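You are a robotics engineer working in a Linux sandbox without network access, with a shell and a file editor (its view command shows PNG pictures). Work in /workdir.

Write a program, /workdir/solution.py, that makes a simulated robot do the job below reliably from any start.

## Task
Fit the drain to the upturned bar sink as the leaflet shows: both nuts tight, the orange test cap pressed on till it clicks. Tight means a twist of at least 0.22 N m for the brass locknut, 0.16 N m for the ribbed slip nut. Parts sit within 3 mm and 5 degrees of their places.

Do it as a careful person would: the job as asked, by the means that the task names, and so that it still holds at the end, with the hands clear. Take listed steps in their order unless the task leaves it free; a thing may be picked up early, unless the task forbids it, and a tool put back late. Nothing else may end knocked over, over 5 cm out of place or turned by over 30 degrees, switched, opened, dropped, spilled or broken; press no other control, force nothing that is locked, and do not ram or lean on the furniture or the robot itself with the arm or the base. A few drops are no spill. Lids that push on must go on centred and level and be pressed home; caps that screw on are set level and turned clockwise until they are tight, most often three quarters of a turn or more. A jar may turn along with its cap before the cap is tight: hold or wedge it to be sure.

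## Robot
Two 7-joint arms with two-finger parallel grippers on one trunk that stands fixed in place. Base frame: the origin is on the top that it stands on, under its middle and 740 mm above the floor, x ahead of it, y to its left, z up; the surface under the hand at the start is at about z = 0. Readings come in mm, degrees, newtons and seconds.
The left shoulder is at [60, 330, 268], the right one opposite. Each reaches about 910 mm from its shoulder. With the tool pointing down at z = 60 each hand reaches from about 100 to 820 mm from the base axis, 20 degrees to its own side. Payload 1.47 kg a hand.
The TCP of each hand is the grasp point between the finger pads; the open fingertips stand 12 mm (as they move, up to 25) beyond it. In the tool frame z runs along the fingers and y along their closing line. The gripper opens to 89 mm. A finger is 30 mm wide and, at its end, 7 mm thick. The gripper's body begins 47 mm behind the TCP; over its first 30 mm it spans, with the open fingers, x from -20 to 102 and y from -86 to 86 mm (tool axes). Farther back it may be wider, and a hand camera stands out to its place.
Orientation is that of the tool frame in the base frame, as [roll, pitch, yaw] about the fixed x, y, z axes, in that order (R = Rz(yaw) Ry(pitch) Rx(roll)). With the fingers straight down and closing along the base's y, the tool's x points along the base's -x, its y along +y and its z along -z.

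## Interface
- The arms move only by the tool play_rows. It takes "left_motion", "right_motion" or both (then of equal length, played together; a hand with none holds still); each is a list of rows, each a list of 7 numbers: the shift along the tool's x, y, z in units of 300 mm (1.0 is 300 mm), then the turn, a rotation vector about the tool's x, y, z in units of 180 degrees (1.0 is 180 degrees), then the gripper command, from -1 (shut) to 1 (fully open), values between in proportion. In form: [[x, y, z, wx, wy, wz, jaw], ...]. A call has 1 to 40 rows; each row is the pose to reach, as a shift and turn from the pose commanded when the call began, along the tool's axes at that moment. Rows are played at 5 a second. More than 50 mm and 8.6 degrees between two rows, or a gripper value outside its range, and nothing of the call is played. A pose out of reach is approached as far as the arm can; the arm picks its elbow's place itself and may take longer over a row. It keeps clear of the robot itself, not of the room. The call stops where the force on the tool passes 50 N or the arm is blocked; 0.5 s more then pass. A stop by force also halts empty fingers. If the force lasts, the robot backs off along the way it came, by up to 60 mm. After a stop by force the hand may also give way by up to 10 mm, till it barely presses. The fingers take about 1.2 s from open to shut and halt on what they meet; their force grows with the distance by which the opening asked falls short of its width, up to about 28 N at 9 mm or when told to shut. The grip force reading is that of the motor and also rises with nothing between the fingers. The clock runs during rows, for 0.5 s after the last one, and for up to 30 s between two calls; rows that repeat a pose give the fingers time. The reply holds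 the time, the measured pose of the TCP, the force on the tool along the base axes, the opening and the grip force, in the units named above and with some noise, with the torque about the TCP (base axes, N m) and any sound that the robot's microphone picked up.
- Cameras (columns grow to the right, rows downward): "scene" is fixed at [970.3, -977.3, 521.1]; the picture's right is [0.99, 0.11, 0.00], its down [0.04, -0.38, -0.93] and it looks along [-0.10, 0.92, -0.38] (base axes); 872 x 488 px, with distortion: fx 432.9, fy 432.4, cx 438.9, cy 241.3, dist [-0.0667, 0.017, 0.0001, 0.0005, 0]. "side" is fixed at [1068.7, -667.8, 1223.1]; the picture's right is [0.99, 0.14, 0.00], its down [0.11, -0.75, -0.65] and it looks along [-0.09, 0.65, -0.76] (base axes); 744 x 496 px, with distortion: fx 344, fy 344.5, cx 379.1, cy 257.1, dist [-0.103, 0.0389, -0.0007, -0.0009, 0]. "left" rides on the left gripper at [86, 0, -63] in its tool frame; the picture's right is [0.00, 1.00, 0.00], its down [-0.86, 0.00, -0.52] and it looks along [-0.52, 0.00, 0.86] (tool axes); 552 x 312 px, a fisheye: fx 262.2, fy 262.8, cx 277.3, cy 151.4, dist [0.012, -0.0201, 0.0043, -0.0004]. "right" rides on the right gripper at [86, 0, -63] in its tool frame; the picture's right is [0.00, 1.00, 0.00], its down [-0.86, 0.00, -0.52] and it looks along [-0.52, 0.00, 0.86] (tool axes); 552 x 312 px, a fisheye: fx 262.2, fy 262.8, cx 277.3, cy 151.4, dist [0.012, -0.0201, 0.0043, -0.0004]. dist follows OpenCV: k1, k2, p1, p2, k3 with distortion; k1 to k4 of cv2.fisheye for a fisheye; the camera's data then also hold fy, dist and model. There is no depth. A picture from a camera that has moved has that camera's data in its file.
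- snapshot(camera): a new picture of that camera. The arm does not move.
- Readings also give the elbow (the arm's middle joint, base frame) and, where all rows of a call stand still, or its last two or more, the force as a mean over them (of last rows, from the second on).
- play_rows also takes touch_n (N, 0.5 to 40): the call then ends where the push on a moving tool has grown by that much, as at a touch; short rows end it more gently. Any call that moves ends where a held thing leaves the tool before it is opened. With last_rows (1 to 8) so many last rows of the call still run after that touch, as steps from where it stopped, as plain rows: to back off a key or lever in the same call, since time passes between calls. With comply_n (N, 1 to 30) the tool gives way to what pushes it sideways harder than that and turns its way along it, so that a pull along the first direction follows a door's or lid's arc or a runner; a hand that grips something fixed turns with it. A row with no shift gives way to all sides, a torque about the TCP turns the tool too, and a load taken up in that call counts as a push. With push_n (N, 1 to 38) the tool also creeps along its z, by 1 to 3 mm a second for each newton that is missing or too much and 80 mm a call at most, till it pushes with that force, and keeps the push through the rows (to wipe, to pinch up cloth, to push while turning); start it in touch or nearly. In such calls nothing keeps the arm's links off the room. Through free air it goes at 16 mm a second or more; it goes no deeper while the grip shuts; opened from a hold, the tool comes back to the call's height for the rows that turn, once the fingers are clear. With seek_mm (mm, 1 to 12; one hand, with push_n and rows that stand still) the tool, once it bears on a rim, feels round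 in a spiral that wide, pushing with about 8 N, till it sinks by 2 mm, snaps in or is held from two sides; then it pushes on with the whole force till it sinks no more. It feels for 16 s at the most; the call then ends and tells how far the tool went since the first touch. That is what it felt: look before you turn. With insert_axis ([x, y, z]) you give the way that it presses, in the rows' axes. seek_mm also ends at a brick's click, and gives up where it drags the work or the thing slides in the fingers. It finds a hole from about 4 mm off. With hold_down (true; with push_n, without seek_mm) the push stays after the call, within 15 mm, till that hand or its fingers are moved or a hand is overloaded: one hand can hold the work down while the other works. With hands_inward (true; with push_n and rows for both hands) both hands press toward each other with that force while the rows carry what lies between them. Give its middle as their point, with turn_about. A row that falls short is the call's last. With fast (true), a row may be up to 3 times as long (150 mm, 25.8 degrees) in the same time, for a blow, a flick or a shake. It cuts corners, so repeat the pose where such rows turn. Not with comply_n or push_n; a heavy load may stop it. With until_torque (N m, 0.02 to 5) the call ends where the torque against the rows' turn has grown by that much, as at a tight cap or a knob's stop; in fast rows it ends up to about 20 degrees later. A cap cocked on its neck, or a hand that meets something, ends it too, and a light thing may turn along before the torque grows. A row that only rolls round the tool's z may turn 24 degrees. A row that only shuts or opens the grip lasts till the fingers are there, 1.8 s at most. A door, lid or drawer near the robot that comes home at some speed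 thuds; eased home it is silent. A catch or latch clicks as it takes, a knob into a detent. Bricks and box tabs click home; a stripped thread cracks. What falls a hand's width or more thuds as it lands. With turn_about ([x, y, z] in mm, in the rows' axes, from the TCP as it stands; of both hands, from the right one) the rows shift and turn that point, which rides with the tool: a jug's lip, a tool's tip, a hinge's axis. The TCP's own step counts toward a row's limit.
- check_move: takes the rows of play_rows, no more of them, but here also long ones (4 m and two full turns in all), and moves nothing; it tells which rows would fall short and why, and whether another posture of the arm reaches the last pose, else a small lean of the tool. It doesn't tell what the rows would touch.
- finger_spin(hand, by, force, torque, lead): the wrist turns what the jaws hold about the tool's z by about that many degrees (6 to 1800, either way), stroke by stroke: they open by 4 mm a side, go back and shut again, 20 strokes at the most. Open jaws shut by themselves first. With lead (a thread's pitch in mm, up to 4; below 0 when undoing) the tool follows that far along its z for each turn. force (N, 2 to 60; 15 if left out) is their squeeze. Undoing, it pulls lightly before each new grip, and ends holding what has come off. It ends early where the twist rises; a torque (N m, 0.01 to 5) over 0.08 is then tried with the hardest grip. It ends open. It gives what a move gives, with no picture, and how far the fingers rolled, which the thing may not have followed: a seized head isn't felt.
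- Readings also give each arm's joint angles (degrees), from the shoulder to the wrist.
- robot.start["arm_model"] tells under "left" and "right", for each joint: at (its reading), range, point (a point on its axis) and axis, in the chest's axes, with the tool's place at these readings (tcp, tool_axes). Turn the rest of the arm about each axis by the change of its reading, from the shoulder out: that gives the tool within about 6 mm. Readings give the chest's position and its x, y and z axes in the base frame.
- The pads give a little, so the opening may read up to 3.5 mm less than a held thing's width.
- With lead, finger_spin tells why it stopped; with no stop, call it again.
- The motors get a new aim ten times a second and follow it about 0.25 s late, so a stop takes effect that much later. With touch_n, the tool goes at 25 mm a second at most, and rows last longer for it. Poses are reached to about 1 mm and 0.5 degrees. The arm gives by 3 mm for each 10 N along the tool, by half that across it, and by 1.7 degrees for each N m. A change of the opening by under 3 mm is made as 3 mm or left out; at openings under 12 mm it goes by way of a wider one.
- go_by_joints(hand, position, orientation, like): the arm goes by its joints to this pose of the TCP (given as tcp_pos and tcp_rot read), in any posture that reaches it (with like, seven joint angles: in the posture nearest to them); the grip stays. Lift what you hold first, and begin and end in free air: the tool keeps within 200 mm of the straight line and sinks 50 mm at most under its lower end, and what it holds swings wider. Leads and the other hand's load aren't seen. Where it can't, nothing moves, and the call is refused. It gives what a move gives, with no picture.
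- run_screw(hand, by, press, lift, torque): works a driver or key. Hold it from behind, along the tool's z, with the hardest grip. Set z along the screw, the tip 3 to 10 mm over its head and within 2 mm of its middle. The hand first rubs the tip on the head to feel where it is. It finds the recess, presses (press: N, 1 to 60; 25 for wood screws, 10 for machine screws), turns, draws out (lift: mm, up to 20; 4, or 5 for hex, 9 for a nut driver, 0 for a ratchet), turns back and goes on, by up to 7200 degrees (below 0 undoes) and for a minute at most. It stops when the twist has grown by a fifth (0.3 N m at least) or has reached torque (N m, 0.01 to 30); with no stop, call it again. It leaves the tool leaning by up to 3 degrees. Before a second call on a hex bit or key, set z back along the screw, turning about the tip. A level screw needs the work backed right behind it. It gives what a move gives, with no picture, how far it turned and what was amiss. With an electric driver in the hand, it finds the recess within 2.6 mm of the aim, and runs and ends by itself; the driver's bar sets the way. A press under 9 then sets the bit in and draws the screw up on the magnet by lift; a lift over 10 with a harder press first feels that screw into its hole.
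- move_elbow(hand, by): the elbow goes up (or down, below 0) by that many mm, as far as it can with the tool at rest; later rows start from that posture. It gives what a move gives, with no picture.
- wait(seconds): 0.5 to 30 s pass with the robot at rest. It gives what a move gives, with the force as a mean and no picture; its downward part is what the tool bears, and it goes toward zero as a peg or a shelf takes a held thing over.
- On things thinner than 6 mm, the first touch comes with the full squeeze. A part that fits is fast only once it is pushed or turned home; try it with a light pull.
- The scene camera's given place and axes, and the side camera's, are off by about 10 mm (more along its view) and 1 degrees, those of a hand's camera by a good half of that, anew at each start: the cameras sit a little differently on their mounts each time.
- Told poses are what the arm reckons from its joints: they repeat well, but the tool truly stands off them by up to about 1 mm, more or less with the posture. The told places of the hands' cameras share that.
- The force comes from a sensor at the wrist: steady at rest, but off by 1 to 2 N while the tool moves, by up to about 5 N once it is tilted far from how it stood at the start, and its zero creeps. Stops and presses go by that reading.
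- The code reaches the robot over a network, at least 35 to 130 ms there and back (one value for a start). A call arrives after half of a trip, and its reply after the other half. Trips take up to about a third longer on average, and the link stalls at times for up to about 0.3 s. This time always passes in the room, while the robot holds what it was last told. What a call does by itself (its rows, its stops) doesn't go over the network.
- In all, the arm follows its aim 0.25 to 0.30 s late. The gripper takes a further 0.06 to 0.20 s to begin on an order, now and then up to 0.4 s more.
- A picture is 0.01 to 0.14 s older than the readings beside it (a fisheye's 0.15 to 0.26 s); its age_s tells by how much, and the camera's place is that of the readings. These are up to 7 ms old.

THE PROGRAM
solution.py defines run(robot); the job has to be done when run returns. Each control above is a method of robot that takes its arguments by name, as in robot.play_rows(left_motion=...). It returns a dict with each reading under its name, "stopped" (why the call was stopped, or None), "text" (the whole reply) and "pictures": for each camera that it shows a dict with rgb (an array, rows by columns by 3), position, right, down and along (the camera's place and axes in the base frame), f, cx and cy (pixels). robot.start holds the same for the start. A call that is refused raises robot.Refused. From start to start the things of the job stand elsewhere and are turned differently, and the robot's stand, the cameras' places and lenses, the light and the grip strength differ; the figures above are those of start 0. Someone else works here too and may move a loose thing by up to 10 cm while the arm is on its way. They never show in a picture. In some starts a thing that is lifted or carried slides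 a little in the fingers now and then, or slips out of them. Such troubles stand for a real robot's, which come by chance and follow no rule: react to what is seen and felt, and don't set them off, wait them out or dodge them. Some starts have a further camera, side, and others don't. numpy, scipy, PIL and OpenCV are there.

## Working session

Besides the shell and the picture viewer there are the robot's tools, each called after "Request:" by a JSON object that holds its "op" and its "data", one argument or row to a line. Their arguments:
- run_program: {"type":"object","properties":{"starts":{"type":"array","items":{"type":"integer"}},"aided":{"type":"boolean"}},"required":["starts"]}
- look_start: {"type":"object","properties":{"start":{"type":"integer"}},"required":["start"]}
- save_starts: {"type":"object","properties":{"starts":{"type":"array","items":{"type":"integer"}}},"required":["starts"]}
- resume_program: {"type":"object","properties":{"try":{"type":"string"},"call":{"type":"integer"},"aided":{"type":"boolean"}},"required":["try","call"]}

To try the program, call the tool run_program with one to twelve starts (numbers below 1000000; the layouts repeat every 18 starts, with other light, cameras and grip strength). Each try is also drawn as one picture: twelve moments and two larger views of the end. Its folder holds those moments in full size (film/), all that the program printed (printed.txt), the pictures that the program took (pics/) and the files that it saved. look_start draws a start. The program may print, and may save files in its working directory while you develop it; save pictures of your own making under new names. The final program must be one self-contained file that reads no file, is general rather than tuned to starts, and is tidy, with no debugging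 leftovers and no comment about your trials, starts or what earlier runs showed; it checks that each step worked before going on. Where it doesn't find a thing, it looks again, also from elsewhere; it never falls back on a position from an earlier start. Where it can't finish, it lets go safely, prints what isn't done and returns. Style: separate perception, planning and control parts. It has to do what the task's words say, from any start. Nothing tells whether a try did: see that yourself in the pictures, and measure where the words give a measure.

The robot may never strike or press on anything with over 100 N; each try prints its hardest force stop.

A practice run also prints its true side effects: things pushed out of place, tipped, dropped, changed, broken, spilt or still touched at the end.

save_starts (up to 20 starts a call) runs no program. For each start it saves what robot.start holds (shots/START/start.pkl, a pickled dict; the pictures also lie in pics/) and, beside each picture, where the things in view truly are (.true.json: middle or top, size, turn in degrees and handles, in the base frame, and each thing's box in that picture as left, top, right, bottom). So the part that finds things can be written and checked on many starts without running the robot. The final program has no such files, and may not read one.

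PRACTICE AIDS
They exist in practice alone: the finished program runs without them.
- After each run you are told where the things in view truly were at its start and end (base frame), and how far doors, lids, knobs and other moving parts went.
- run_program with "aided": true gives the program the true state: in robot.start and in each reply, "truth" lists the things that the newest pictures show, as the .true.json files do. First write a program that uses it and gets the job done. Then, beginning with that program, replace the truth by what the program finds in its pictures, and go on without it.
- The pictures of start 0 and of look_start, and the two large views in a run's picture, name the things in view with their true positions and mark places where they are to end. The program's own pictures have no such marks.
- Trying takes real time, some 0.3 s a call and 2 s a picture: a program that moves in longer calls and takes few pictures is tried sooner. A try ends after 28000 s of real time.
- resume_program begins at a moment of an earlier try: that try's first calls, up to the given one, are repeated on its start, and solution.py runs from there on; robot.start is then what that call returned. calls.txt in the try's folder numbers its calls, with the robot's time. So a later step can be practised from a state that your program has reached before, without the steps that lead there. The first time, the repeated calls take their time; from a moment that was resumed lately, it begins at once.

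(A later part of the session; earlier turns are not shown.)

```bash
cd /workdir && cat src/c_x_find.py src/c_y_close.py; cat dev/mk.sh dev/trace.py dev/ed.py
```

```text
COLOURS = {
    "black": lambda red, yellow, light: ramp(light, -0.35, -0.75) * ramp(np.maximum(red, yellow), 0.18, 0.06),
    "red": lambda red, yellow, light: ramp(red - yellow, 0.08, 0.22) * ramp(yellow, 0.22, 0.08) * ramp(red, 0.05, 0.15),
    "orange": lambda red, yellow, light: ramp(red, 0.15, 0.28) * ramp(yellow, -0.06, 0.06) * ramp(red - 0.6 * yellow, -0.02, 0.08),
    "brass": lambda red, yellow, light: ramp(yellow - red, 0.08, 0.2) * ramp(yellow, 0.02, 0.1),
    "white": lambda red, yellow, light: ramp(red + yellow, -0.07, -0.18) * ramp(light, -1.1, -0.6)}


@dataclass
class Sighting:
    pose: Pose
    score: float  # colour contrast plus agreement of the edges, each 0 to 1


def colour_map(view, colour, wood):
    return COLOURS[colour](*np.moveaxis(view.tones - wood, 2, 0)).astype(np.float32)


def local_wood(view, bench_mask):
    """For each pixel, the tones of the bare wood around it."""
    change = view.tones - view.wood
    weight = bench_mask * np.exp(-np.sum((change / vec(0.12, 0.1, 0.6)) ** 2, axis=2, dtype=np.float32))
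    total = cv2.blur(np.dstack([change * weight[..., None], weight]).astype(np.float32), (71, 71))
    return view.wood + total[..., :3] / (total[..., 3:] + 0.03)


def evidence(shape, pose, view, colours, shifts, others=()):
    """For each shift in the picture: the colour contrast of the shape with its surroundings, and its outline."""
    outline = Outline(shape, pose, view, others)
    surface = pose.place(shape.surface(pose.local(view.frame.centre)))
    seen = unobstructed(surface, view, others)
    if np.sum(seen) < max(6, 0.3 * len(seen)) or np.sum(outline.outer) < 10:
        return np.zeros(len(shifts)), None
    margin = 1.5 + 1.5 * view.focal[0] / np.linalg.norm(pose.centre - view.frame.centre)
    beyond = (outline.pixels + margin * outline.normals)[outline.outer]
    inside, outside = (sample(colours, pixels[:, None] + shifts).mean(axis=0) for pixels in (view.project(surface[seen]), beyond))
    return inside - outside, outline


def judge(shape, pose, view, colours, others=()):
    contrast, outline = evidence(shape, pose, view, colours, np.zeros((1, 2)), others)
    return Sighting(pose, contrast[0] + outline.agreement() if outline else 0.0)


def best_move(shape, pose, view, colours, moves, others=()):
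    """The best of the poses that the moves lead to."""
    shifts = view.project(pose.centre + moves) - view.project(pose.centre)
    contrast, outline = evidence(shape, pose, view, colours, shifts, others)
    scores = contrast + outline.support(shifts) if outline else contrast
    return Sighting(Pose(pose.centre + moves[np.argmax(scores)], pose.axes), scores.max())


def disc(radius, step):
    grid = step * np.arange(-int(radius / step), int(radius / step) + 1)
    return np.array([(x, y, 0) for x in grid for y in grid if np.hypot(x, y) <= radius])


def resting_axes(part, any_way):
    """Ways in which a part may lie; with `any_way`, also those that only a fall would leave it in."""
    tilts = [(0, 1)] + ([(92, 24)] if part is TAILPIECE else [] if part in RINGS else [(20, 6)])
    if any_way:
        tilts += [(20, 6)] if part in RINGS else [(180, 1)] if part is TAILPIECE else [(180, 1), (90, 12)]
    spins = (0, 15, 30) if part.shape.flats else (0,)
    return [turn(heading(360 * i / count), tilt) @ turn(UP, spin) for tilt, count in tilts for i in range(count) for spin in spins]


def colour_spots(part, view, colours, count):
    """Pixels at the middles of the patches that have the part's colour and about its size."""
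    size = part.shape.radius * view.focal[0] / view.frame.centre[2]
    blurred = cv2.GaussianBlur(colours, (0, 0), 0.7 * size)
    rows, columns = np.nonzero((blurred == ndimage.maximum_filter(blurred, int(2 * size) + 1)) & (blurred > 0.04))
    return np.column_stack([columns, rows])[np.argsort(-blurred[rows, columns])[:count]].astype(float)


def sight_at(part, view, colours, pixel, levels, any_way=False):
    """The part's likeliest pose near a pixel, resting on one of the levels."""
    shape, found = part.shape, []
    for level, axes in itertools.product(levels, resting_axes(part, any_way)):
        centre = view.ground(pixel, level - shape.lowest(Pose(np.zeros(3), axes)))
        step = max(np.linalg.norm(centre - view.frame.centre) / view.focal[0], 1.5)
        found.append(best_move(shape, Pose(centre, axes), view, colours, disc(shape.radius + 4, step)))
    found = sorted(found, key=lambda sighting: -sighting.score)[:4]
    tilt = 2 if part in RINGS and not any_way else 8
    poses = [sighting.pose for sighting in found] + ([found[0].pose.reversed()] if 60 < found[0].pose.tilt < 120 else [])
    fitted = [fit(shape, pose, [view], (6, 6, 3, tilt, tilt, 10), reaches=(3, 2, 2, 1.5)) for pose in poses]
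    return max((judge(shape, pose, view, colours) for pose in fitted), key=lambda sighting: sighting.score)


def sight_loose(part, view, cell, any_way=False):
    """Sightings of a part that lies on the bench, the best first."""
    ground = view.ground(view.coarse_pixels(), 10.0)
    local = cell.bench.local(ground)
    bare = np.all((local[..., :2] < 0) & (local[..., :2] > -vec(BENCH_DEPTH, BENCH_WIDTH)), axis=-1)
    for block in cell.screens():
        bare &= ~block.hides(ground, view.frame.centre)
    bare = view.full_size(bare) & view.open_pixels
    colours = colour_map(view, part.colour, local_wood(view, bare)) * bare
    levels = ((RAIL_TOP, 4.0) if any_way else (RAIL_TOP,)) if part in RINGS else (4.0,)
    found = [sight_at(part, view, colours, pixel, levels, any_way) for pixel in colour_spots(part, view, colours, 4)]
    return sorted(found, key=lambda sighting: -sighting.score)


def rail_bearing(view, ring):
    """The way the rails run under a ring: that of the stripes seen through its hole."""
    points = ring.centre + disc(19.0, 0.7)
    points = points[view.shows(points)]
    light = sample(view.tones, view.project(points))[:, 2]

    def striping(angle):
        bins = np.round((points - ring.centre) @ heading(angle + 90) + 20).astype(int)
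        return np.sum(np.bincount(bins, light - light.mean()) ** 2 / np.maximum(np.bincount(bins), 1))

    return max(range(180), key=striping)


def likeness(shape, pose, view, colours, others=()):
    """A sighting scored by how much of the shape shows its colour, plus the agreement of its edges."""
    surface = pose.place(shape.surface(pose.local(view.frame.centre)))
    surface = surface[unobstructed(surface, view, others)]
    outline = Outline(shape, pose, view, others)
    if len(surface) < 3 or len(outline.points) < 9:
        return Sighting(pose, 0.0)
    return Sighting(pose, float(sample(colours, view.project(surface)).mean()) + outline.agreement())


def best_fit(part, view, starts, slack, axes=np.eye(3), others=()):
    """The best fit from several starts, each a pose and a handicap for how unlikely it is."""
    colours = colour_map(view, part.colour, view.wood)

    def fitted(start, reaches):
        pose = fit(part.shape, start[0], [view], slack, others, axes, reaches=reaches)
        sighting = likeness(part.shape, pose, view, colours, others)
        return sighting.score - start[1], sighting, start

    rough = sorted((fitted(start, (4, 2.5)) for start in starts[1:]), key=lambda found: -found[0])
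    starts = starts[:1] + [start for _, _, start in rough[:4]]
    return max((fitted(start, (4, 3, 2, 1.5, 1.5)) for start in starts), key=lambda found: found[0])[1]


def sight_held(part, view, held):
    """The part between the fingers, in the tool frame. It may have slid along the pads, mostly downward, or swung."""
    pose, closing = held.carried_by(view.tool), view.tool.axes[:, 1]
    sideways = unit(np.cross(UP, closing))
    axes = np.column_stack([sideways, closing, np.cross(sideways, closing)])
    slides = [(x, z, 0) for x in (0, -2, 2, -4, 4, -7, 7) for z in (0, -3, 3, 6, 10)]
    slides += [(0, z, angle) for z in (0, 5) for angle in (-20, -10, 10, 20)]
    starts = [(pose.nudged(vec(x, 0, z, 0, angle, 0), axes), HX * abs(x) + 0.008 * abs(z) + 0.005 * abs(angle)) for x, z, angle in slides]
    found = best_fit(part, view, starts, (1.5 if part is TAILPIECE else SX, SY, 1.5, 0.3, 3, 0.3), axes)
    return Sighting(found.pose.within(view.tool), found.score)


def sight_stack(view, cell, others=()):
    """The sink's place from the spigot and all that is on it, and how well the picture bears it out."""
    stack = Assembly([(shape, pose.within(cell.sink)) for shape, pose in cell.stack()])
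    starts = [cell.sink, slide_onto(stack, cell.sink, view, 12, others)]
    poses = [fit(stack, pose, [view], (3, 3, 0.01, 0.01, 0.01, 0.01), others, reaches=(3, 2, 1.5)) for pose in starts]
    outlines = [Outline(stack, pose, view, others) for pose in poses]
    found = [Sighting(pose, outline.agreement() if len(outline.points) > 30 else 0.0) for pose, outline in zip(poses, outlines)]
    return found[0] if found[0].score > found[1].score - 0.03 else found[1]


def sight_on_stack(part, view, cell, expected):
    """The part on the spigot: where it is expected, or hung up higher, level or aslant."""
    others = [(shape, pose) for shape, pose in cell.stack() if shape is not part.shape]
    play, handicap = (0.2, 0.2) if part is SLIP_NUT else (0.6, 0.08)
    rise, tilt = (9.5, 18) if part in RINGS else (4, 13)
    hung = [expected.raised(height) for height in (4, 8, 14, -5)]
    hung += [expected.nudged(vec(0, 0, rise, *(tilt * heading(angle)))) for angle in range(0, 360, 30)]
    starts = [(expected, 0.0)] + [(pose, handicap) for pose in hung]
    return best_fit(part, view, starts, (play, play, 1.5, 1.5, 1.5, 5), others=others)


def agreement(shape, pose, views):
    return np.mean([outline.agreement() if len(outline.points) > 8 else 0.0 for outline in (Outline(shape, pose, view) for view in views)])


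def rest_on(shape, pose, level, views, tilt_slack):
    """The best fit among the poses that rest on a level."""
    for reaches in ((3, 2), (2, 1.5)):
        ray = pose.centre - views[-1].frame.centre
        pose = Pose(pose.centre - (shape.lowest(pose) - level) * ray / ray[2], pose.axes)
        pose = fit(shape, pose, views, (3, 3, 0.1, tilt_slack, tilt_slack, 5), reaches=reaches)
    return pose


def refine(part, pose, views):
    """The pose of a loose part from close views. It most likely lies flat on one of the levels, or else leans on one."""
    shape = part.shape
    free = fit(shape, pose, views, (5, 5, 3, 5, 5, 10))
    flat = free.tilted_to(min(part.flat, key=lambda tilt: abs(tilt - free.tilt)))
    found = [(free, 0.1)]
    for start, tilt_slack, handicap in ((flat, 0.05, 0.0), (free, 2.0, HT)):
        levels = [level for level in LEVELS if abs(level - shape.lowest(start)) < 10]
        found += [(rest_on(shape, start, level, views, tilt_slack), handicap) for level in levels]
    return max(found, key=lambda pair: agreement(shape, pair[0], views) - pair[1])[0]


def sight_again(part, view, expected):
    """A loose part in a close view, looked for near where it is expected."""
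    colours = colour_map(view, part.colour, view.wood)
    step = np.linalg.norm(expected.centre - view.frame.centre) / view.focal[0] * 1.5
    guesses = [expected, expected.reversed()] if 60 < expected.tilt < 120 else [expected]
    guesses += [best_move(part.shape, pose, view, colours, disc(24, step)).pose for pose in guesses]
    levels = [level for level in LEVELS if abs(level - part.shape.lowest(expected)) < 14]
    if levels:
        any_way = expected.tilt > 40 and part is not TAILPIECE
        guesses.append(sight_at(part, view, colours, view.project(guesses[-1].centre), levels, any_way).pose)
    found = [judge(part.shape, refine(part, pose, [view]), view, colours) for pose in guesses]
    return max(found, key=lambda sighting: sighting.score)
HX,SX,SY,HT=0.04,0.3,0.7,0.05
#!/bin/bash
cat src/[a-y]_*.py "$@" > solution.py


# ---- development tracing (not part of the final file)
import pickle,time,builtins,traceback,sys
np.set_printoptions(precision=1,suppress=True,linewidth=250)
NAMES={GASKET:'rubber gasket',FRICTION_RING:'friction ring',LOCKNUT:'brass locknut',WASHER:'tailpiece washer',TAILPIECE:'flanged tailpiece',SLIP_NUT:'ribbed slip nut',CAP:'test cap'}
LOG=open('log.txt','w',buffering=1); _print=print
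class Spy:
    def __init__(s,robot): s.r=robot; s.Refused=robot.Refused; s.start=robot.start; s.last=dict(robot.start); s.n=0; s.calls=0; s.T={t['name']:t for t in robot.start.get('truth',[])}; s.job=None
    def __getattr__(s,name):
        def f(**k):
            s.calls+=1
            try: r=getattr(s.r,name)(**k)
            except s.Refused as e: log('   REFUSED',name,str(e)[:300]); raise
            s.last.update(r); s.T.update({t['name']:t for t in r.get('truth',[]) or []})
            if name=='snapshot':
                s.n+=1; cam=k['camera']; a=getattr(s.job.mover,cam,None); tag='/'.join(x.name for x in traceback.extract_stack()[-6:-3])
                pickle.dump({'pic':r['pictures'][cam],'tag':tag[-28:],'mount':a and a.mount,'state':dump_state(s.job),'read':{a:b for a,b in s.last.items() if a!='pictures'}},open(f'p_{s.n:03d}_{cam}.pkl','wb'))
            else:
                ex=[l[:150] for l in r['text'].split('\n') if not l.startswith(('left_','right_','chest','time','taken')) and 'joints allow' not in l and 'so far' not in l and 'as much as was asked' not in l and 'amount asked' not in l]
                if r.get('stopped') and 'touch_n' not in k and 'until_torque' not in k: log('   stopped',name,r['stopped'])
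                if ex:
                    log('   text',name,ex)
                    if any('leant' in e or 'struck' in e for e in ex): _print('CONTACT',s.calls,ex)
            return r
        return f
def dump_state(j):
    c=j.cell; P=lambda p:p and (p.centre,p.axes); g=j.fitter.grasp
    return dict(bench=P(c.bench),leaflet=P(c.leaflet),sink=P(c.sink),board=P(c.board),loose={PARTS.index(k):P(v) for k,v in c.loose.items()},fitted={PARTS.index(k):P(v) for k,v in c.fitted.items()},grasp=g and (PARTS.index(g.part),P(g.held)))
def log(*a): _print('#%d p%d %.0fs'%(SPY.calls,SPY.n,SPY.last.get('time',0)),*a,file=LOG)
def print(*a):
    log('>>',*a)
    if not str(a[0]).startswith('Fitted'): _print('#%d'%SPY.calls,*a)
def show(x):
    if isinstance(x,Pose): return '%s t%.1f y%.0f'%(x.centre,x.tilt,bearing(x.axes[:,0]))
    if isinstance(x,Sighting): return '%s s=%.2f'%(show(x.pose),x.score)
    if isinstance(x,Plan): return '%s c%.0f/%.0f q%s %s'%(x.arm.name,x.cost,x.option.cost,x.posture.round().astype(int),show(x.option.poses[-1]))
    if isinstance(x,Option): return 'opt c%.0f %s'%(x.cost,show(x.poses[-1]))
    if isinstance(x,(Part,Arm)): return x.name
    if isinstance(x,(tuple,list)): return '('+', '.join(show(y) for y in x[:3])+')'
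    if isinstance(x,(float,np.floating)): return '%.2f'%x
    if isinstance(x,(View,Cell)): return ''
    return str(x)
def true(part,r=None):
    t=SPY.T.get(NAMES.get(part,part)); return '| err %s t%s y%s'%(r.pose.centre-vec(*t['centre'])-(70*UP if 'sink' in t['name'] else 0),t['tilt'],t['yaw']) if t else ''
def hook(owner,name,after=None):
    f=owner[name] if isinstance(owner,dict) else getattr(owner,name)
    def g(*a,**k):
        t=time.process_time(); r=f(*a,**k); t=time.process_time()-t
        log(name,after(r,*a) if after else show(r),'[%.0fs]'%t if t>3 else ''); return r
    owner.__setitem__(name,g) if isinstance(owner,dict) else setattr(owner,name,g)
def st(a): return '%s %s F%s w%.1f'%(a.name,a.tool.centre,a.force,a.opening)
G=globals()
for n in ('find_sink','find_leaflet','find_bench','calibrate','rail_bearing','find_board','leaflet_shift'): hook(G,n)
hook(G,'sight_stack',lambda r,*a:show(r)+true('upturned bar sink',r))
hook(G,'sight_again',lambda r,p,*a:p.name+' '+show(r)+true(p,r)); hook(G,'sight_on_stack',lambda r,p,*a:p.name+' '+show(r)+true(p,r))
hook(G,'sight_held',lambda r,p,v,h:'%s from %s ax%.1f to %s ax%.1f'%(p.name,h.centre,57*h.axis[0],show(r),57*r.pose.axis[0])+(' | err %s t%s'%(r.pose.centre-v.tool.local(vec(*SPY.T[NAMES[p]]['centre'])),SPY.T[NAMES[p]]['tilt']) if NAMES[p] in SPY.T else ''))
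hook(Mover,'start'); hook(Mover,'park',lambda r,m,a,*k:'%s %s'%(r,a.name)); hook(Fitter,'nearby_grasp')
hook(Scout,'spot_parts',lambda r,s,*a:' '.join('%s%s%.0f'%(p.name[-4:],q.centre.round().astype(int),q.tilt) for p,q in s.cell.loose.items()))
hook(Scout,'look_closer',lambda r,s,a,p,v:show(s.cell.loose[p]))
hook(Arm,'feel',lambda r,a,g,*k:'%s %s short %.1f'%(r,st(a),np.linalg.norm(g.centre-a.tool.centre)))
hook(Wrench,'grip',lambda r,w:st(w.arm)+' idle %.2f'%w.idle)
hook(Wrench,'advance',lambda r,w,a:'%.0f turned %.0f z%.1f tw %.2f F%s'%(a,w.turned,w.nut[2],w.arm.twist_about(w.nut)-w.idle,w.arm.force))
hook(Fitter,'press_cap'); hook(Fitter,'screw_down'); hook(Fitter,'tamp'); hook(Fitter,'lower'); hook(Wrench,'twist'); hook(Wrench,'tighten')
def run(robot):
    global SPY
    SPY=Spy(robot); job=SPY.job=Job(SPY); t=time.time()
    try: job.run()
    finally: _print('done %d/7, %d pictures, cpu %.0fs, wall %.0fs'%(len(job.done),SPY.n,time.process_time(),time.time()-t))
def sub(f,*pairs):
    f='/workdir/'+f; s=open(f).read()
    for a,b in zip(pairs[::2],pairs[1::2]):
        assert s.count(a)==1,(f,a,s.count(a)); s=s.replace(a,b)
    open(f,'w').write(s)
def cut(f,a,b,new):
    f='/workdir/'+f; s=open(f).read(); assert s.count(a)==1,(a,s.count(a)); i=s.index(a); j=s.index(b,i+1) if b else len(s); open(f,'w').write(s[:i]+new+s[j:])
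```

```bash
cd /workdir && cat dev/fake.py dev/v.py dev/res.py dev/sum.py dev/h6.py; ls runs | tail -40; nproc; free -g
```

```text
# kinematic stand-in: runs the job's planning with true poses, no pictures
exec(open('/workdir/dev/lib.py').read()); exec(open('/workdir/dev/aid2.py').read())
import traceback
class FakeRobot:
    class Refused(Exception): pass
    def __init__(s,st):
        s.start=st; s.K={h:Kinematics(st,h) for h in('left','right')}; s.q={h:vec(*st[h+'_joint angles']) for h in s.K}; s.w={h:88.8 for h in s.K}; s.n=0; s.width=0; s.twist=0
    def reply(s,stopped=None):
        s.n+=1; r={'stopped':stopped,'text':'heard: snap'}
        for h,k in s.K.items():
            p=k.pose(s.q[h]); r.update({h+'_tcp_pos':p.centre,h+'_tcp_rot':Rotation.from_matrix(p.axes).as_euler('xyz',degrees=True),h+'_joint angles':s.q[h],h+'_width':s.w[h],h+'_ft_force':[0,0,0],h+'_wrist_torque':[0,0,0]})
        return r
    def wait(s,**k): return s.reply()
    def go_by_joints(s,hand,like,**k): s.q[hand]=vec(*like); return s.reply()
    def play_rows(s,**k):
        h='left' if 'left_motion' in k else 'right'; K=s.K[h]; p0=K.pose(s.q[h]); last=np.zeros(6)
        for row in k[h+'_motion']:
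            row=vec(*row); g=p0.nudged(np.concatenate([row[:3]*300,row[3:6]*180]),p0.axes); q=s.q[h][None]
            for _ in range(6): q,e=K.step_to(q,g)
            if e[0]>1: print('   UNREACHED'); return s.reply('reach')
            s.q[h]=q[0]; s.w[h]=max((row[6]+1)*44.4,s.width if row[6]<-0.99 else 0)
        return s.reply()
LYING={}
def sim(s,verbose=False,lying=None):
    st=start(s); T=truth(s); tc=true_cell(T,s); rob=FakeRobot(st); job=Job(rob); cell=job.cell; t0=time.time(); G=globals()
    if tc.loose[TAILPIECE].tilt>60 and lying is not None: tc.loose[TAILPIECE]=Pose(tc.loose[TAILPIECE].centre,turn(UP,lying)@turn((92,0,0)))
    Mover.look=lambda m,a:type('V',(),{'tool':a.tool})
    def survey(sc):
        for target,yaw in sc.OVERVIEWS[:2]: sc.view_of([sc.mover.right],vec(*target),640,yaw,31,15)
        cell.sink,cell.leaflet=tc.sink,tc.leaflet; sc.calibrate(sc.mover.right); cell.bench=tc.bench; cell.loose=dict(tc.loose)
    Scout.survey=survey; G['calibrate']=lambda v,sk:(np.zeros(6),sk); G['Outline']=lambda *a:type('O',(),{'agreement':lambda s:1})()
    Scout.spot_parts=lambda *a:None; Scout.check_stack=lambda *a:None; Scout.check_on_stack=lambda sc,v,p,h:cell.fitted.__setitem__(p,Pose(at_height(cell.sink.centre,h))); Fitter.check_held=lambda *a:None
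    def lc(sc,a,p,v): v.append(0); rob.width=p.width
    Scout.look_closer=lc; G['rail_bearing']=lambda v,p:T['rubber gasket']['yaw']; G['fit']=lambda sh,p,*a:p
    Wrench.tighten=lambda *a:True
    def tt(w,end,until): O['tt'](w,end,until); return w.turned>200
    Wrench.turn_to=tt
    def sd(f,p): rob.width=p.width; return O['sd'](f,p)
    Fitter.screw_down=sd; Job.MOST_SETBACKS=0; out=[]
    def stt(m,o,arms,**k):
        t=time.time(); who=traceback.extract_stack()[-2].name
        try: p=O['st'](m,o,arms,**k)
        except Setback: print('  FAIL in',who,len(o),len(m.planner.choose(o,arms,**k)),'%.0fs'%(time.time()-t),[a.posture.round() for a in m.arms]); G['LAST']=(m,o,arms,k); raise
        out.append('%s:%s%.0f/%.0f%s'%(who[:2],p.arm.name[0].upper(),p.cost,p.option.cost,'(%.0fs)'%(time.time()-t) if time.time()-t>5 else ''))
        if verbose: print(who,p.arm.name,'%.0f/%.0f'%(p.cost,p.option.cost),p.posture.round().astype(int),'lean %.0f yaw %.0f'%(180-p.option.poses[-1].tilt,bearing(p.option.poses[0].axes[:,0])),p.option.scope,'%.1fs'%(time.time()-t),rob.n)
        return p
    Mover.start=stt; G['print']=lambda *a,**k:None if str(a[0]).startswith('Fitted') else builtins.print(*a,**k)
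    job.run(); print(s,len(job.done),'calls',rob.n,'%.0fs'%(time.time()-t0),' '.join(out[6:])); return job
import builtins
O={'tt':Wrench.turn_to,'sd':Fitter.screw_down,'st':Mover.start}
if __name__=='__main__':
    for a in sys.argv[1:]:
        if a!='-v': sim(int(a.split(':')[0]),'-v' in sys.argv,float(a.split(':')[1]) if ':' in a else None); sys.stdout.flush()
exec(open('/workdir/dev/lib.py').read())
NAMES={GASKET:'rubber gasket',FRICTION_RING:'friction ring',LOCKNUT:'brass locknut',WASHER:'tailpiece washer',TAILPIECE:'flanged tailpiece',SLIP_NUT:'ribbed slip nut',CAP:'test cap'}
WOOD={}
def pic(run,i):
    f=glob.glob(f'/workdir/runs/{run if "_" in run else run+"*"}/p_{int(i):03d}_*.pkl')[0]; v=load(f); d=pickle.load(open(f,'rb'))
    if d.get('mount') is not None: v.remount(d['mount'])
    s=d['state']; P=lambda p:p and Pose(*p); c=Cell(P(s['bench']),P(s['leaflet']),P(s['sink']),P(s.get('board')),{PARTS[k]:P(p) for k,p in s['loose'].items()},{PARTS[k]:P(p) for k,p in s['fitted'].items()})
    g=sorted(glob.glob(f.rsplit('/',1)[0]+'/p_*'+f[-9:]))
    if d.get('mount') is not None: v.wood=WOOD.setdefault(g[0],None) if WOOD.get(g[0]) is not None else WOOD.__setitem__(g[0],load(g[2*('right' in f)]).wood) or WOOD[g[0]]
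    v.cell=c; v.held=s['grasp'] and (PARTS[s['grasp'][0]],P(s['grasp'][1])); v.mount=d.get('mount'); return v
def tpose(v,part):
    t=v.truth[NAMES[part]]; return Pose(vec(*t['centre']),turn(UP,t['yaw'])@turn((t['tilt'],0,0)))
class Dummy:
    class Refused(Exception): pass
def job_at(run,i):
    v=pic(run,i); r=Dummy(); r.start=v.read; j=Job(r); c=j.cell; c.__dict__.update(v.cell.__dict__); c.unhooked=True
    c.rail_passed=j.mover.left.kin.clearance(j.mover.left.posture[None],[c.rail(300.0)])[0]>20; return j,v
# res.py RUN PIC body.py : solution.py that restores the job's state as it was at picture PIC; prints the call to resume at
import sys,glob,pickle,re,base64
run,n,body=sys.argv[1],int(sys.argv[2]),sys.argv[3]
fs=sorted(glob.glob(f'/workdir/runs/{run}/p_*.pkl'))[:n]; mounts={}
for f in fs:
    d=pickle.load(open(f,'rb')); mounts[f.split('_')[-1][:-4]]=d['mount']
keep={k:d['read'][k] for k in ('arm_model','chest position','chest axes')}
calls=[l.split()[0] for l in open(f'/workdir/runs/{run}/calls.txt') if 'snapshot' in l]
src=''.join(open(f).read() for f in sorted(glob.glob('/workdir/src/[a-y]_*.py')))+open('/workdir/dev/trace.py').read()
src+='\nSAVED=pickle.loads(__import__("base64").b64decode(%r))\n'%base64.b64encode(pickle.dumps((keep,mounts,d['state'],d['read'].get('truth',[]))))+'''
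def restore(robot):
    keep,mounts,s,truth=SAVED; robot.start.update(keep); global SPY
    SPY=Spy(robot); SPY.T={**{t['name']:t for t in truth},**SPY.T}; job=SPY.job=Job(SPY); c=job.cell; P=lambda p:p and Pose(*p)
    c.bench,c.leaflet,c.sink,c.board=(P(s[k]) for k in ('bench','leaflet','sink','board')); c.loose={PARTS[k]:P(p) for k,p in s['loose'].items()}; c.fitted={PARTS[k]:P(p) for k,p in s['fitted'].items()}
    c.unhooked=True; c.rail_passed=job.mover.left.kin.clearance(job.mover.left.posture[None],[c.rail(300.0)])[0]>20
    for a in job.mover.arms: a.mount=mounts.get(a.name)
    a=getattr(job.mover,%r)
    if s['grasp']: p=PARTS[s['grasp'][0]]; job.fitter.grasp=Grasp(p,a,P(s['grasp'][1]),a.tool,a.opening); a.asked_opening=0.0
    return job,a
def tr(p):
    t=SPY.T[NAMES.get(p,p)]; return '%%s t%%s y%%s'%%(t['centre'],t['tilt'],t['yaw'])
def run(robot): go(*restore(robot))
'''%fs[-1].split('_')[-1][:-4]+open(body).read()
open('/workdir/solution.py','w').write(src); print('call',calls[n-1])
# compact summary of logs: sum.py 026 [027 ...]
import sys,glob,re,os
for d in [d for a in sys.argv[1:] for d in sorted(glob.glob('/workdir/runs/'+a+'*'))]:
    print('==',os.path.basename(d)); probes=0; tw=[]; notes=[]; low={}
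    for l in open(d+'/log.txt'):
        l=l.strip(); w=l.split(); head=' '.join(w[:2]); k=w[3]
        if k=='start': probes=0
        if k=='feel': probes+=1
        if k=='lower' and (probes>1 or w[4]!='True'): notes.append('%s:probes%d'%(w[1],probes))
        if k=='tamp': notes.append(w[1]+':tamp')
        if k=='twist': tw.append(w[4])
        if k=='advance': turned=w[6]
        if k=='tighten': notes.append('T%s(%s)%s'%(turned,' '.join(x.replace('0.','.') for x in tw[-7:]),'' if w[4]=='True' else 'no')); tw=[]
        if k in('text','stopped','REFUSED') and 'snap' not in l or k=='>>' and 'Fitted' not in l: print('  ',l[:220])
        m=re.search(r's=([\d.]+)',l)
        if m: low[k]=min(low.get(k,9),float(m[1]))
        m=re.search(r'err \[([^\]]*)\]',l)
        if m:
            e=[float(x) for x in m[1].split()]
            if max(abs(e[0]),abs(e[1]))>1.9 or abs(e[2])>2.2: print('  ',re.sub(r' +',' ',l)[:170])
        m=re.search(r'\[(\d+)s\]',l)
        if m and int(m[1])>12: notes.append('%s:%s cpu%s'%(w[1],k,m[1]))
    print('  ',' '.join(notes),'| min',' '.join('%s %.2f'%(k[6:],v) for k,v in low.items()),'| end',' '.join(w[:3]))
# held / loose / on-stack replays: h6.py MODE runs...
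exec(open('/workdir/dev/v.py').read()); import re
mode=sys.argv[1]; E={}; bad=[]
for a in [a for a in sys.argv[2:] if '=' in a]: exec(a)
t0=time.time(); n=0
for run in [d.split('/')[-1] for a in sys.argv[2:] if '=' not in a for d in sorted(glob.glob('/workdir/runs/'+a+'*'))]:
    views=[]
    for l in open(f'/workdir/runs/{run}/log.txt'):
        w=l.split()
        if w[3]=='start': views=[]
        if w[3]!=mode: continue
        p=[p for p in PARTS if l.split(mode+' ')[1].startswith(p.name)]; p=max(p,key=lambda p:len(p.name)); v=pic(run,w[1][1:]); n+=1
        if NAMES[p] not in v.truth: continue
        t=tpose(v,p)
        if mode=='sight_held':
            if (p is GASKET and run<'033') or np.linalg.norm(t.centre-v.tool.centre)>50: continue
            s=sight_held(p,v,v.held[1]); e=s.pose.centre-v.tool.local(t.centre); tl=s.pose.carried_by(v.tool).tilt
        elif mode=='sight_again':
            if gap_xy(v.cell.loose[p].centre,t.centre)>25: continue
            s=sight_again(p,v,v.cell.loose[p]); views.append(v); s.pose=refine(p,s.pose,views); e=s.pose.centre-t.centre; tl=s.pose.tilt
        else:
            c=v.cell
            if gap_xy(c.sink.centre,t.centre)>25: continue
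            for q in c.fitted: c.centre_on_stack(q,q.seat)
            c.centre_on_stack(p,p.seat if abs(t.centre[2]-p.seat)<0.6 else p.rest); c.move_sink(sight_stack(v,c).pose)
            s=sight_on_stack(p,v,c,c.fitted[p]); e=s.pose.centre-t.centre; tl=s.pose.tilt
        E.setdefault(p.name,[]).append([*e,tl-t.tilt,s.score])
        if np.abs(e).max()>2.4 or abs(tl-t.tilt)>5 or s.score<1.1: bad.append('%s:%s %s %s t%.0f/%.0f s%.2f'%(run[2:].replace('start',''),w[1][1:],p.name[-4:],e.round(1),tl,t.tilt,s.score))
for k,e in E.items(): e=np.array(e); print('%-16s n%d mean'%(k,len(e)),e[:,:4].mean(0).round(1),'sd',e[:,:4].std(0).round(1),'min %.2f'%e[:,4].min())
print(' | '.join(bad),'%.1fs each'%((time.time()-t0)/n))
014_start0
015_start0
016_start0
017_start0
018_start0
019_start0
020_start0
021_start1
021_start10
021_start11
021_start12
021_start13
021_start15
021_start16
021_start17
021_start2
021_start4
021_start5
021_start7
022_start1
023_start1
024_start0
025_start0
026_start19
026_start20
026_start25
026_start28
027_start37
027_start38
027_start39
027_start40
027_start41
027_start43
027_start44
027_start46
028_start43
029_start41
030_start40
031_start43
032_start40
2
               total        used        free      shared  buff/cache   available
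Mem:               3           0           3           0           0           3
Swap:              0           0           0
```

```bash
cd /workdir && cat dev/lib.py | head -40; (timeout 560 python dev/h6.py sight_again 026 027 2>&1 | tail -12)
```

```text
import sys,pickle,glob,json,time
sys.path.insert(0,'/workdir/dev')
for f in sorted(glob.glob('/workdir/src/[a-y]_*.py')): exec(compile(open(f).read(),f,'exec'))
from cam import start,truth
np.set_printoptions(precision=2,suppress=True,linewidth=200)
def rpy(r): return Rotation.from_euler('xyz', r, degrees=True).as_matrix()
def load(f,hand=None):
    d=pickle.load(open(f,'rb')); r=d['read']; hand=hand or f.split('_')[-1][:-4]
    other='left' if hand=='right' else 'right'
    v=View(d['pic'],Pose(vec(*r[hand+'_tcp_pos']),rpy(r[hand+'_tcp_rot'])),r[hand+'_width'],Kinematics(r,other).blocks(vec(*r[other+'_joint angles']),0) if 'arm_model' in r else ())
    v.tag=d.get('tag'); v.read=r
    v.truth={t['name']:t for t in r.get('truth',[])}
    return v
def draw(view,items,size=150,scale=3,at=None,text=None):
    c=view.project(items[0][1].centre if at is None else at).round().astype(int); h=size//2
    im=cv2.copyMakeBorder(view.image.astype(np.uint8),400,400,400,400,0)[c[1]+400-h:c[1]+400+h,c[0]+400-h:c[0]+400+h]
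    im=cv2.resize(im,None,fx=scale,fy=scale,interpolation=cv2.INTER_CUBIC)
    for k,(sh,po) in enumerate(items):
        o=Outline(sh,po,view,[it for j,it in enumerate(items) if j!=k])
        for p,ou in zip(o.pixels,o.outer):
            q=(p-c+h+0.5)*scale-0.5; cv2.circle(im,tuple(int(round(x*4)) for x in q),4,(0,255,0) if ou else (0,255,255),-1,cv2.LINE_AA,2)
    im=im[::-1,::-1].copy()
    if text: cv2.putText(im,text,(3,12),0,0.42,(255,255,0),1)
    return im
def sheet(ims,cols,out='/workdir/pics/m.png'):
    ims=list(ims)
    while len(ims)%cols: ims.append(ims[0]*0)
    cv2.imwrite(out,np.vstack([np.hstack(ims[i:i+cols]) for i in range(0,len(ims),cols)])[...,::-1])
def fit_profile(make,vals,items,its=5,others=()):
    """items: list of (pose,views,slack); fits profile values jointly with the poses"""
    vals=np.array(vals,float); items=[list(i) for i in items]
    for it in range(its):
        sh=make(*vals); rows=[];rhs=[];W=[]; n=len(vals); N=n+6*len(items); P=np.zeros(N); P[:n]=0.3
        for k,I in enumerate(items):
            I[0]=fit(sh,I[0],I[1],I[2],others,reaches=(2,1.5)); P[n+6*k:n+6*k+6]=np.array(I[2],float)**-2
            for v in I[1]:
                o=Outline(sh,I[0],v,others)
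                if len(o.points)<9: continue
                off,w=o.nearest_edges(2 if it<2 else 1.5); J=np.zeros((len(off),N))
                r=np.hypot(o.points[:,0],o.points[:,1]); 
rubber gasket    n34 mean [-0.2  0.5 -0.1  0. ] sd [0.6 0.8 0.3 0. ] min 1.32
friction ring    n24 mean [ 0.   0.3 -0.   0. ] sd [0.7 0.9 0.  0. ] min 1.62
locknut          n25 mean [ 0.   0.3 -0.6  0. ] sd [0.7 0.8 0.  0. ] min 1.15
tailpiece washer n29 mean [-0.1 -0.2  0.2  0. ] sd [0.6 0.7 0.1 0.3] min 1.13
tailpiece        n31 mean [-0.3 -1.7  0.3 -3.1] sd [ 1.2  5.6  3.7 16.3] min 0.68
slip nut         n13 mean [ 0.3 -0.3  0.3  0.4] sd [0.5 0.7 0.6 1.4] min 1.34
test cap         n4 mean [-0.4  0.4 -0.3  0. ] sd [0.1 0.2 0.  0. ] min 1.63
6_25:40 iece [ 1.1 -3.9 -2.4] t92/92 s1.53 | 6_28:36 iece [ -5.7 -31.9  19.5] t0/92 s0.68 | 7_39:33 iece [-0.7  0.6 -3.1] t89/92 s1.64 | 7_39:34 iece [-0.8  0.7 -2.8] t90/92 s1.49 | 7_43:51 iece [0.6 2.8 1.4] t90/92 s1.35 | 7_44:34 iece [-0.4 -0.8  0.4] t92/92 s1.04 0.7s each
```

```bash
cd /workdir; ls -lt dev/*.py | head -8; for f in dev/x7.py dev/x8.py dev/x9.py dev/h5.py; do echo "== $f"; cat $f; done
```

```text
-rw-r--r-- 1 agent agent 1987 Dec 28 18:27 dev/h6.py
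-rw-r--r-- 1 agent agent 1813 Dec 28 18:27 dev/res.py
-rw-r--r-- 1 agent agent 1392 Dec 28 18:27 dev/v.py
-rw-r--r-- 1 agent agent 1087 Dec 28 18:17 dev/h5.py
-rw-r--r-- 1 agent agent 1142 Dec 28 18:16 dev/h4.py
-rw-r--r-- 1 agent agent 1053 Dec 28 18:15 dev/h3.py
-rw-r--r-- 1 agent agent  766 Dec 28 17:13 dev/h2.py
-rw-r--r-- 1 agent agent 1197 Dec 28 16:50 dev/h1.py
== dev/x7.py

def run(robot):
    setup(robot); S=vec(491.7,33.3,0); cell.loose.pop(SLIP_NUT,None); cell.fitted[TAILPIECE]=Pose(at_height(S,180)); left.asked_opening=0
    t0=left.tool; piv=Pose(at_height(S,140))
    def at(a,dz): return t0.within(piv).carried_by(piv.nudged(vec(0,0,dz,0,0,-a)))
    left.move(at(0,-2)); state(left,'press')
    for a in range(4,33,4):
        left.play([at(a-2,-2),at(a,-2)]); state(left,'turn %d'%a); left.call('wait',seconds=0.5); print('     rest',left.reading('wrist_torque')*10)
        if a%8==0: tr('ribbed slip nut','upturned bar sink')
    left.move(at(22,0)); left.grip(64); tr('ribbed slip nut','upturned bar sink')
    left.move(left.aim.drawn_back(70)); left.move(left.aim.drawn_back(40).raised(90))
    held=pick(CAP,'test cap'); S=vec(*spy.T['flanged tailpiece']['centre'])
    opts=[Option(abs(y)*0.05,[tool_holding(held,at_height(S,z),y) for z in (280,240,210)]) for y in range(-90,91,30)]
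    plan=mover.start(opts,[left]); state(left,'over'); print(left.posture); left.look()
    left.settle(plan.option.poses[1]); state(left,'near'); left.look()
    print(left.move(plan.option.poses[2].raised(-3),touch_n=4)); state(left,'down'); left.look(); tr('test cap')
    for i in range(16):
        r=left.move(left.aim.raised(-1.5)); state(left,'push'); tr('test cap')
        if r or left.reading('ft_force')[2]>42: break
    left.look()
== dev/x8.py

def run(robot):
    spy=Spy(robot); readings=dict(robot.start); cell=Cell()
    right,left=Arm(spy,readings,'right'),Arm(spy,readings,'left')
    planner=Planner(cell,[right,left]); mover=Mover(planner,robot.Refused); mover.make_room=lambda p:None
    def view(a,*k):
        t=time.process_time(); p=mover.start(view_options(*k),[a]); a.look(); print(k,'cost %.0f %.0f'%(p.cost,p.option.cost),a.tool.centre,a.posture,'%.1f'%(time.process_time()-t))
    view(right,vec(400,0,0),640,90,31,15)
    view(right,vec(480,-20,0),640,0,31,15)
    S=at_height(spy.T['upturned bar sink']['centre'],140); L=spy.T['leaflet']
    cell.leaflet=Pose(at_height(L['centre'],0),turn(UP,L['yaw']-90)); cell.sink=Pose(S,turn(UP,spy.T['upturned bar sink']['yaw']))
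    for k in ((300,0,24),(190,-70,0),(190,20,0),(190,110,12)): view(right,S,*k)
== dev/x9.py

def run(robot):
    spy=Spy(robot); readings=dict(robot.start); s=0
    cell=true_cell(spy.T,0); right,left=Arm(spy,readings,'right'),Arm(spy,readings,'left'); m=Mover(cell,right,left)
    o=Mover.slide_leaflet
    def sl(self,sh):
        state(right,'before'); m.look(right); o(self,sh); state(right,'after'); spy.snapshot(camera='side'); print(spy.T['leaflet'])
    Mover.slide_leaflet=sl
    print(spy.T['leaflet'])
    m.unhook(); state(left); print(left.posture,cell.rail_passed); m.look(right); print(m.park(right),right.posture)
== dev/h5.py
exec(open('/workdir/dev/lib.py').read()); exec(open('/workdir/dev/aid2.py').read())
STEEPEST_SLANT=170
class Dummy:
    class Refused(Exception): pass
for s in map(int,sys.argv[1:]):
    r=Dummy(); r.start=start(s); j=Job(r); tc=true_cell(truth(s),s); c=j.cell; c.__dict__.update(tc.__dict__); c.unhooked=True; m=j.mover
    if is_hooked(c,m.left.kin,m.left.posture): m.left.readings['left_joint angles']=[-125,-14,87,104,15,77,-12]
    c.rail_passed=m.left.kin.clearance(m.left.posture[None],[c.rail(300.0)])[0]>20
    for p in PARTS[:4]: c.fitted[p]=Pose(at_height(c.sink.centre,p.seat)); c.loose.pop(p,None)
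    pose=Pose(vec(400,400,17),turn((92,0,0))); out=[]
    for arm in m.arms:
        for slant in (50,68,80,90):
            res=[]
            for axes,_ in lying_orientations(pose,[(slant,0)]):
                held=pose.within(grasp_pose(TAILPIECE,pose,axes,0)[0]); P=m.planner.choose(place_options(c,TAILPIECE,held),[arm]); res.append('%.0f'%P[0].cost if P else '-')
            out.append('%s%d:%s'%(arm.name[0],slant,'/'.join(res)))
    print(s,' '.join(out),flush=True)
```

```bash
cd /workdir && grep -h "left the tool" runs/*/log.txt | head -5; grep -h "REFUSED" runs/*/log.txt | cut -c1-330 | sort | uniq -c | sort -rn | head; for r in 37 39 41 40 43 44; do echo == $r; grep ">>" runs/027_start$r/log.txt | cut -c1-150 | uniq -f3 -c | head -20; done
```

```text
#164 p22 218s    stopped play_rows stopped in row 3 (right hand): the held thing left the tool; the commanded pose is now the measured one
#164 p22 218s    text play_rows ['stopped in row 3 (right hand): the held thing left the tool; the commanded pose is now the measured one']
#164 p22 218s >> Setback: the right arm was stopped: stopped in row 3 (right hand): the held thing left the tool; the commanded pose is now the measured one.
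#98 p12 139s    stopped play_rows stopped in row 3 (right hand): the held thing left the tool; the commanded pose is now the measured one
#98 p12 139s    text play_rows ['stopped in row 3 (right hand): the held thing left the tool; the commanded pose is now the measured one']
      1 #384 p48 586s    REFUSED go_by_joints it found no way there; nothing moved
      1 #383 p48 586s    REFUSED go_by_joints it found no way there; nothing moved
      1 #362 p46 552s    REFUSED go_by_joints it found no way there; nothing moved
      1 #361 p46 552s    REFUSED go_by_joints it found no way there; nothing moved
      1 #347 p44 527s    REFUSED go_by_joints it found no way there; nothing moved
      1 #346 p44 527s    REFUSED go_by_joints it found no way there; nothing moved
      1 #333 p42 509s    REFUSED go_by_joints it found no way there; nothing moved
      1 #332 p42 509s    REFUSED go_by_joints it found no way there; nothing moved
      1 #321 p43 451s    REFUSED go_by_joints it found no way there; nothing moved
      1 #318 p42 449s    REFUSED go_by_joints it found no way there; nothing moved
== 37
      1 #118 p15 158s >> Fitted: rubber gasket.
      1 #154 p20 204s >> Fitted: friction ring.
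      1 #237 p27 349s >> Fitted: locknut.
      1 #273 p32 398s >> Fitted: tailpiece washer.
      8 #277 p32 416s >> Setback: go_by_joints was refused: it found no way there; nothing moved.
      1 #286 p32 417s >> Stopped: go_by_joints was refused: it found no way there; nothing moved. Not done: tailpiece, slip nut, test cap.
== 39
      1 #98 p12 139s >> Setback: the right arm was stopped: stopped in row 3 (right hand): the held thing left the tool; the commanded pose is now the measure
      1 #120 p15 164s >> Fitted: rubber gasket.
      1 #153 p20 210s >> Fitted: friction ring.
      1 #235 p27 356s >> Fitted: locknut.
      1 #268 p32 399s >> Fitted: tailpiece washer.
      8 #297 p35 434s >> Setback: go_by_joints was refused: it found no way there; nothing moved.
      1 #321 p43 451s >> Stopped: go_by_joints was refused: it found no way there; nothing moved. Not done: tailpiece, slip nut, test cap.
== 41
      1 #123 p16 165s >> Setback: the rubber gasket is hung up.
      1 #137 p17 182s >> Fitted: rubber gasket.
      1 #183 p23 243s >> Fitted: friction ring.
      1 #264 p30 387s >> Fitted: locknut.
      8 #266 p30 390s >> Setback: go_by_joints was refused: it found no way there; nothing moved.
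      1 #274 p30 390s >> Stopped: go_by_joints was refused: it found no way there; nothing moved. Not done: tailpiece washer, tailpiece, slip nut, test cap.
== 40
      2 #93 p16 118s >> Setback: the rubber gasket is hung up.
      1 #116 p18 148s >> Fitted: rubber gasket.
      1 #147 p23 193s >> Fitted: friction ring.
      1 #187 p26 246s >> Setback: no safe way there was found.
      1 #238 p31 348s >> Fitted: locknut.
      1 #281 p36 404s >> Fitted: tailpiece washer.
      8 #307 p40 439s >> Setback: no safe way there was found.
      1 #325 p48 463s >> Stopped: no safe way there was found. Not done: tailpiece, slip nut, test cap.
== 43
      1 #93 p13 123s >> Setback: the rubber gasket is not in the hand.
      1 #112 p16 152s >> Setback: the right arm was stopped: stopped in row 4 (right hand): the held thing left the tool; the commanded pose is now the measur
      1 #116 p17 155s >> Setback: the rubber gasket is not in the hand.
      1 #134 p20 182s >> Setback: the right arm was stopped: stopped in row 3 (right hand): the held thing left the tool; the commanded pose is now the measur
      1 #139 p21 186s >> Setback: the rubber gasket is not in the hand.
      1 #160 p24 216s >> Setback: the right arm was stopped: stopped in row 4 (right hand): the held thing left the tool; the commanded pose is now the measur
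      1 #164 p25 219s >> Setback: the rubber gasket is not in the hand.
      1 #182 p28 250s >> Setback: the right arm was stopped: stopped in row 4 (right hand): the held thing left the tool; the commanded pose is now the measur
      1 #202 p31 275s >> Fitted: rubber gasket.
      1 #234 p36 317s >> Fitted: friction ring.
      1 #323 p43 471s >> Fitted: locknut.
      1 #362 p48 519s >> Fitted: tailpiece washer.
      1 #418 p54 596s >> Fitted: tailpiece.
      1 #432 p56 613s >> Setback: the slip nut is no longer where it was.
      1 #593 p63 913s >> Setback: the slip nut is not seen on the spigot.
      6 #605 p64 927s >> Setback: the slip nut lies the wrong way up.
      1 #605 p64 927s >> Stopped: the slip nut lies the wrong way up. Not done: slip nut, test cap.
== 44
      1 #116 p15 160s >> Fitted: rubber gasket.
      1 #145 p20 204s >> Fitted: friction ring.
      1 #214 p27 338s >> Fitted: locknut.
      1 #254 p32 392s >> Fitted: tailpiece washer.
      8 #264 p34 406s >> Setback: the tailpiece is no longer where it was.
      1 #396 p50 604s >> Stopped: the tailpiece is no longer where it was. Not done: tailpiece, slip nut, test cap.
```

```bash
cd /workdir && for f in dev/h1.py dev/h2.py; do echo "== $f"; cat $f; done; cat runs/032_start40/printed.txt | head -40; grep -B6 -A3 "REFUSED" runs/027_start37/log.txt | head -24 | cut -c1-200
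```

```text
== dev/h1.py
exec(open('/workdir/dev/v.py').read())
ims=[]
for run,i,p in [('026_start20',20,FRICTION_RING),('026_start25',21,GASKET),('026_start25',26,FRICTION_RING),('026_start28',16,GASKET),('026_start28',15,GASKET),('026_start28',46,SLIP_NUT),('026_start25',44,TAILPIECE),('026_start20',44,SLIP_NUT)]:
    v=pic(run,i); c=v.cell; t=tpose(v,p)
    for q in c.fitted: c.centre_on_stack(q,q.seat)
    hgt=p.rest; c.centre_on_stack(p,hgt); st=sight_stack(v,c); c.move_sink(st.pose)
    others=[(sh,po) for sh,po in c.stack() if sh is not p.shape]; col=colour_map(v,p.colour,wood_tone(v))
    e=c.fitted[p]; res=[]
    for sl in (0.15,0.5,1.0):
        f=fit(p.shape,e,[v],(sl,sl,2,1.5,1.5,5),others); l=likeness(p.shape,f,v,col,others); res.append('%.2f dz%.1f r%.1f t%.1f'%(l.score,f.centre[2]-hgt,gap_xy(f.centre,e.centre),f.tilt))
    s=sight_on_stack(p,v,c,e,(4,8,14,-5))
    print(run,i,p.name,'sink',st.pose.centre-vec(*v.truth['upturned bar sink']['centre']),res,'%.2f t%.0f'%(s.score,s.pose.tilt),'cam',v.frame.centre-c.sink.centre)
    ims+= [draw(v,others+[(p.shape,e)],size=110,scale=3,at=e.centre,text='exp'),draw(v,others+[(p.shape,s.pose)],size=110,scale=3,at=e.centre,text='best')]
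sheet(ims,4)
== dev/h2.py
exec(open('/workdir/dev/v.py').read())
ims=[]
L=[('025_start0',13),('026_start19',13),('026_start20',13),('026_start25',19),('026_start25',20),('026_start28',14)]
for fx,fy,fz in [(a,b,c) for a in (0.96,1.0,1.04,1.08) for b in (.62,.65) for c in (1,1.3)]:
    res=[]
    for run,i in L:
        v=pic(run,i); h=v.held[1]; h=Pose(h.centre,frame_on(h.axis)); sh=Squashed(GASKET.shape,vec(fx,fy,fz)); col=colour_map(v,'black',wood_tone(v))
        p=fit(sh,h.carried_by(v.tool),[v],(2,0.2,0.2,0.3,0.3,0.3),(),v.tool.axes); l=likeness(sh,p,v,col); res.append('%.2f x%.1f'%(l.score,(p.within(v.tool).centre-v.tool.local(tpose(v,GASKET).centre))[0]))
        if (fx,fy)==(1.0,.65) and fz==1: ims.append(draw(v,[(sh,p)],size=220,scale=2))
    print(fx,fy,res)
sheet(ims,3)
Traceback (most recent call last):
  File "solution.py", line 2229, in run
    def run(robot): go(*restore(robot))
                    ~~^^^^^^^^^^^^^^^^^
  File "solution.py", line 2235, in go
    a.move(a.aim.raised(-1.5)); F=a.force-f0; out.append('%.1f:%s'%(a.tool.centre[2]-tip,F.round().astype(int)))
    ~~~~~~^^^^^^^^^^^^^^^^^^^^
  File "solution.py", line 1485, in move
    raise Setback(f"the {self.name} arm was stopped: {stopped}")
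<run_path>.Setback: the left arm was stopped: stopped in row 1 (left hand): the held thing left the tool; the commanded pose is now the measured one
#269 p31 395s feel True left [480.3   1.6 163.8] F[-0.5 -0.3  0.3] w37.4 short 3.6 
#269 p31 395s lower True 
#273 p32 398s sight_stack [479.9   1.3 140. ] t0.0 y13 s=0.57| err [-0.1 -0.7 -0. ] t0 y-169.0 
#273 p32 398s sight_on_stack tailpiece washer [479.9   1.3 141.2] t0.0 y-21 s=1.55| err [-1.1  0.3  0.2] t0 y-51.0 
#273 p32 398s >> Fitted: tailpiece washer.
#273 p32 398s park False left 
#277 p32 416s    REFUSED go_by_joints it found no way there; nothing moved
#277 p32 416s >> Setback: go_by_joints was refused: it found no way there; nothing moved.
#278 p32 417s park False left 
#279 p32 417s    REFUSED go_by_joints it found no way there; nothing moved
#279 p32 417s >> Setback: go_by_joints was refused: it found no way there; nothing moved.
#279 p32 417s park False left 
#280 p32 417s    REFUSED go_by_joints it found no way there; nothing moved
#280 p32 417s >> Setback: go_by_joints was refused: it found no way there; nothing moved.
#280 p32 417s park False left 
#281 p32 417s    REFUSED go_by_joints it found no way there; nothing moved
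#281 p32 417s >> Setback: go_by_joints was refused: it found no way there; nothing moved.
#281 p32 417s park False left 
#282 p32 417s    REFUSED go_by_joints it found no way there; nothing moved
#282 p32 417s >> Setback: go_by_joints was refused: it found no way there; nothing moved.
#282 p32 417s park False left 
#283 p32 417s    REFUSED go_by_joints it found no way there; nothing moved
#283 p32 417s >> Setback: go_by_joints was refused: it found no way there; nothing moved.
#283 p32 417s park False left 
```

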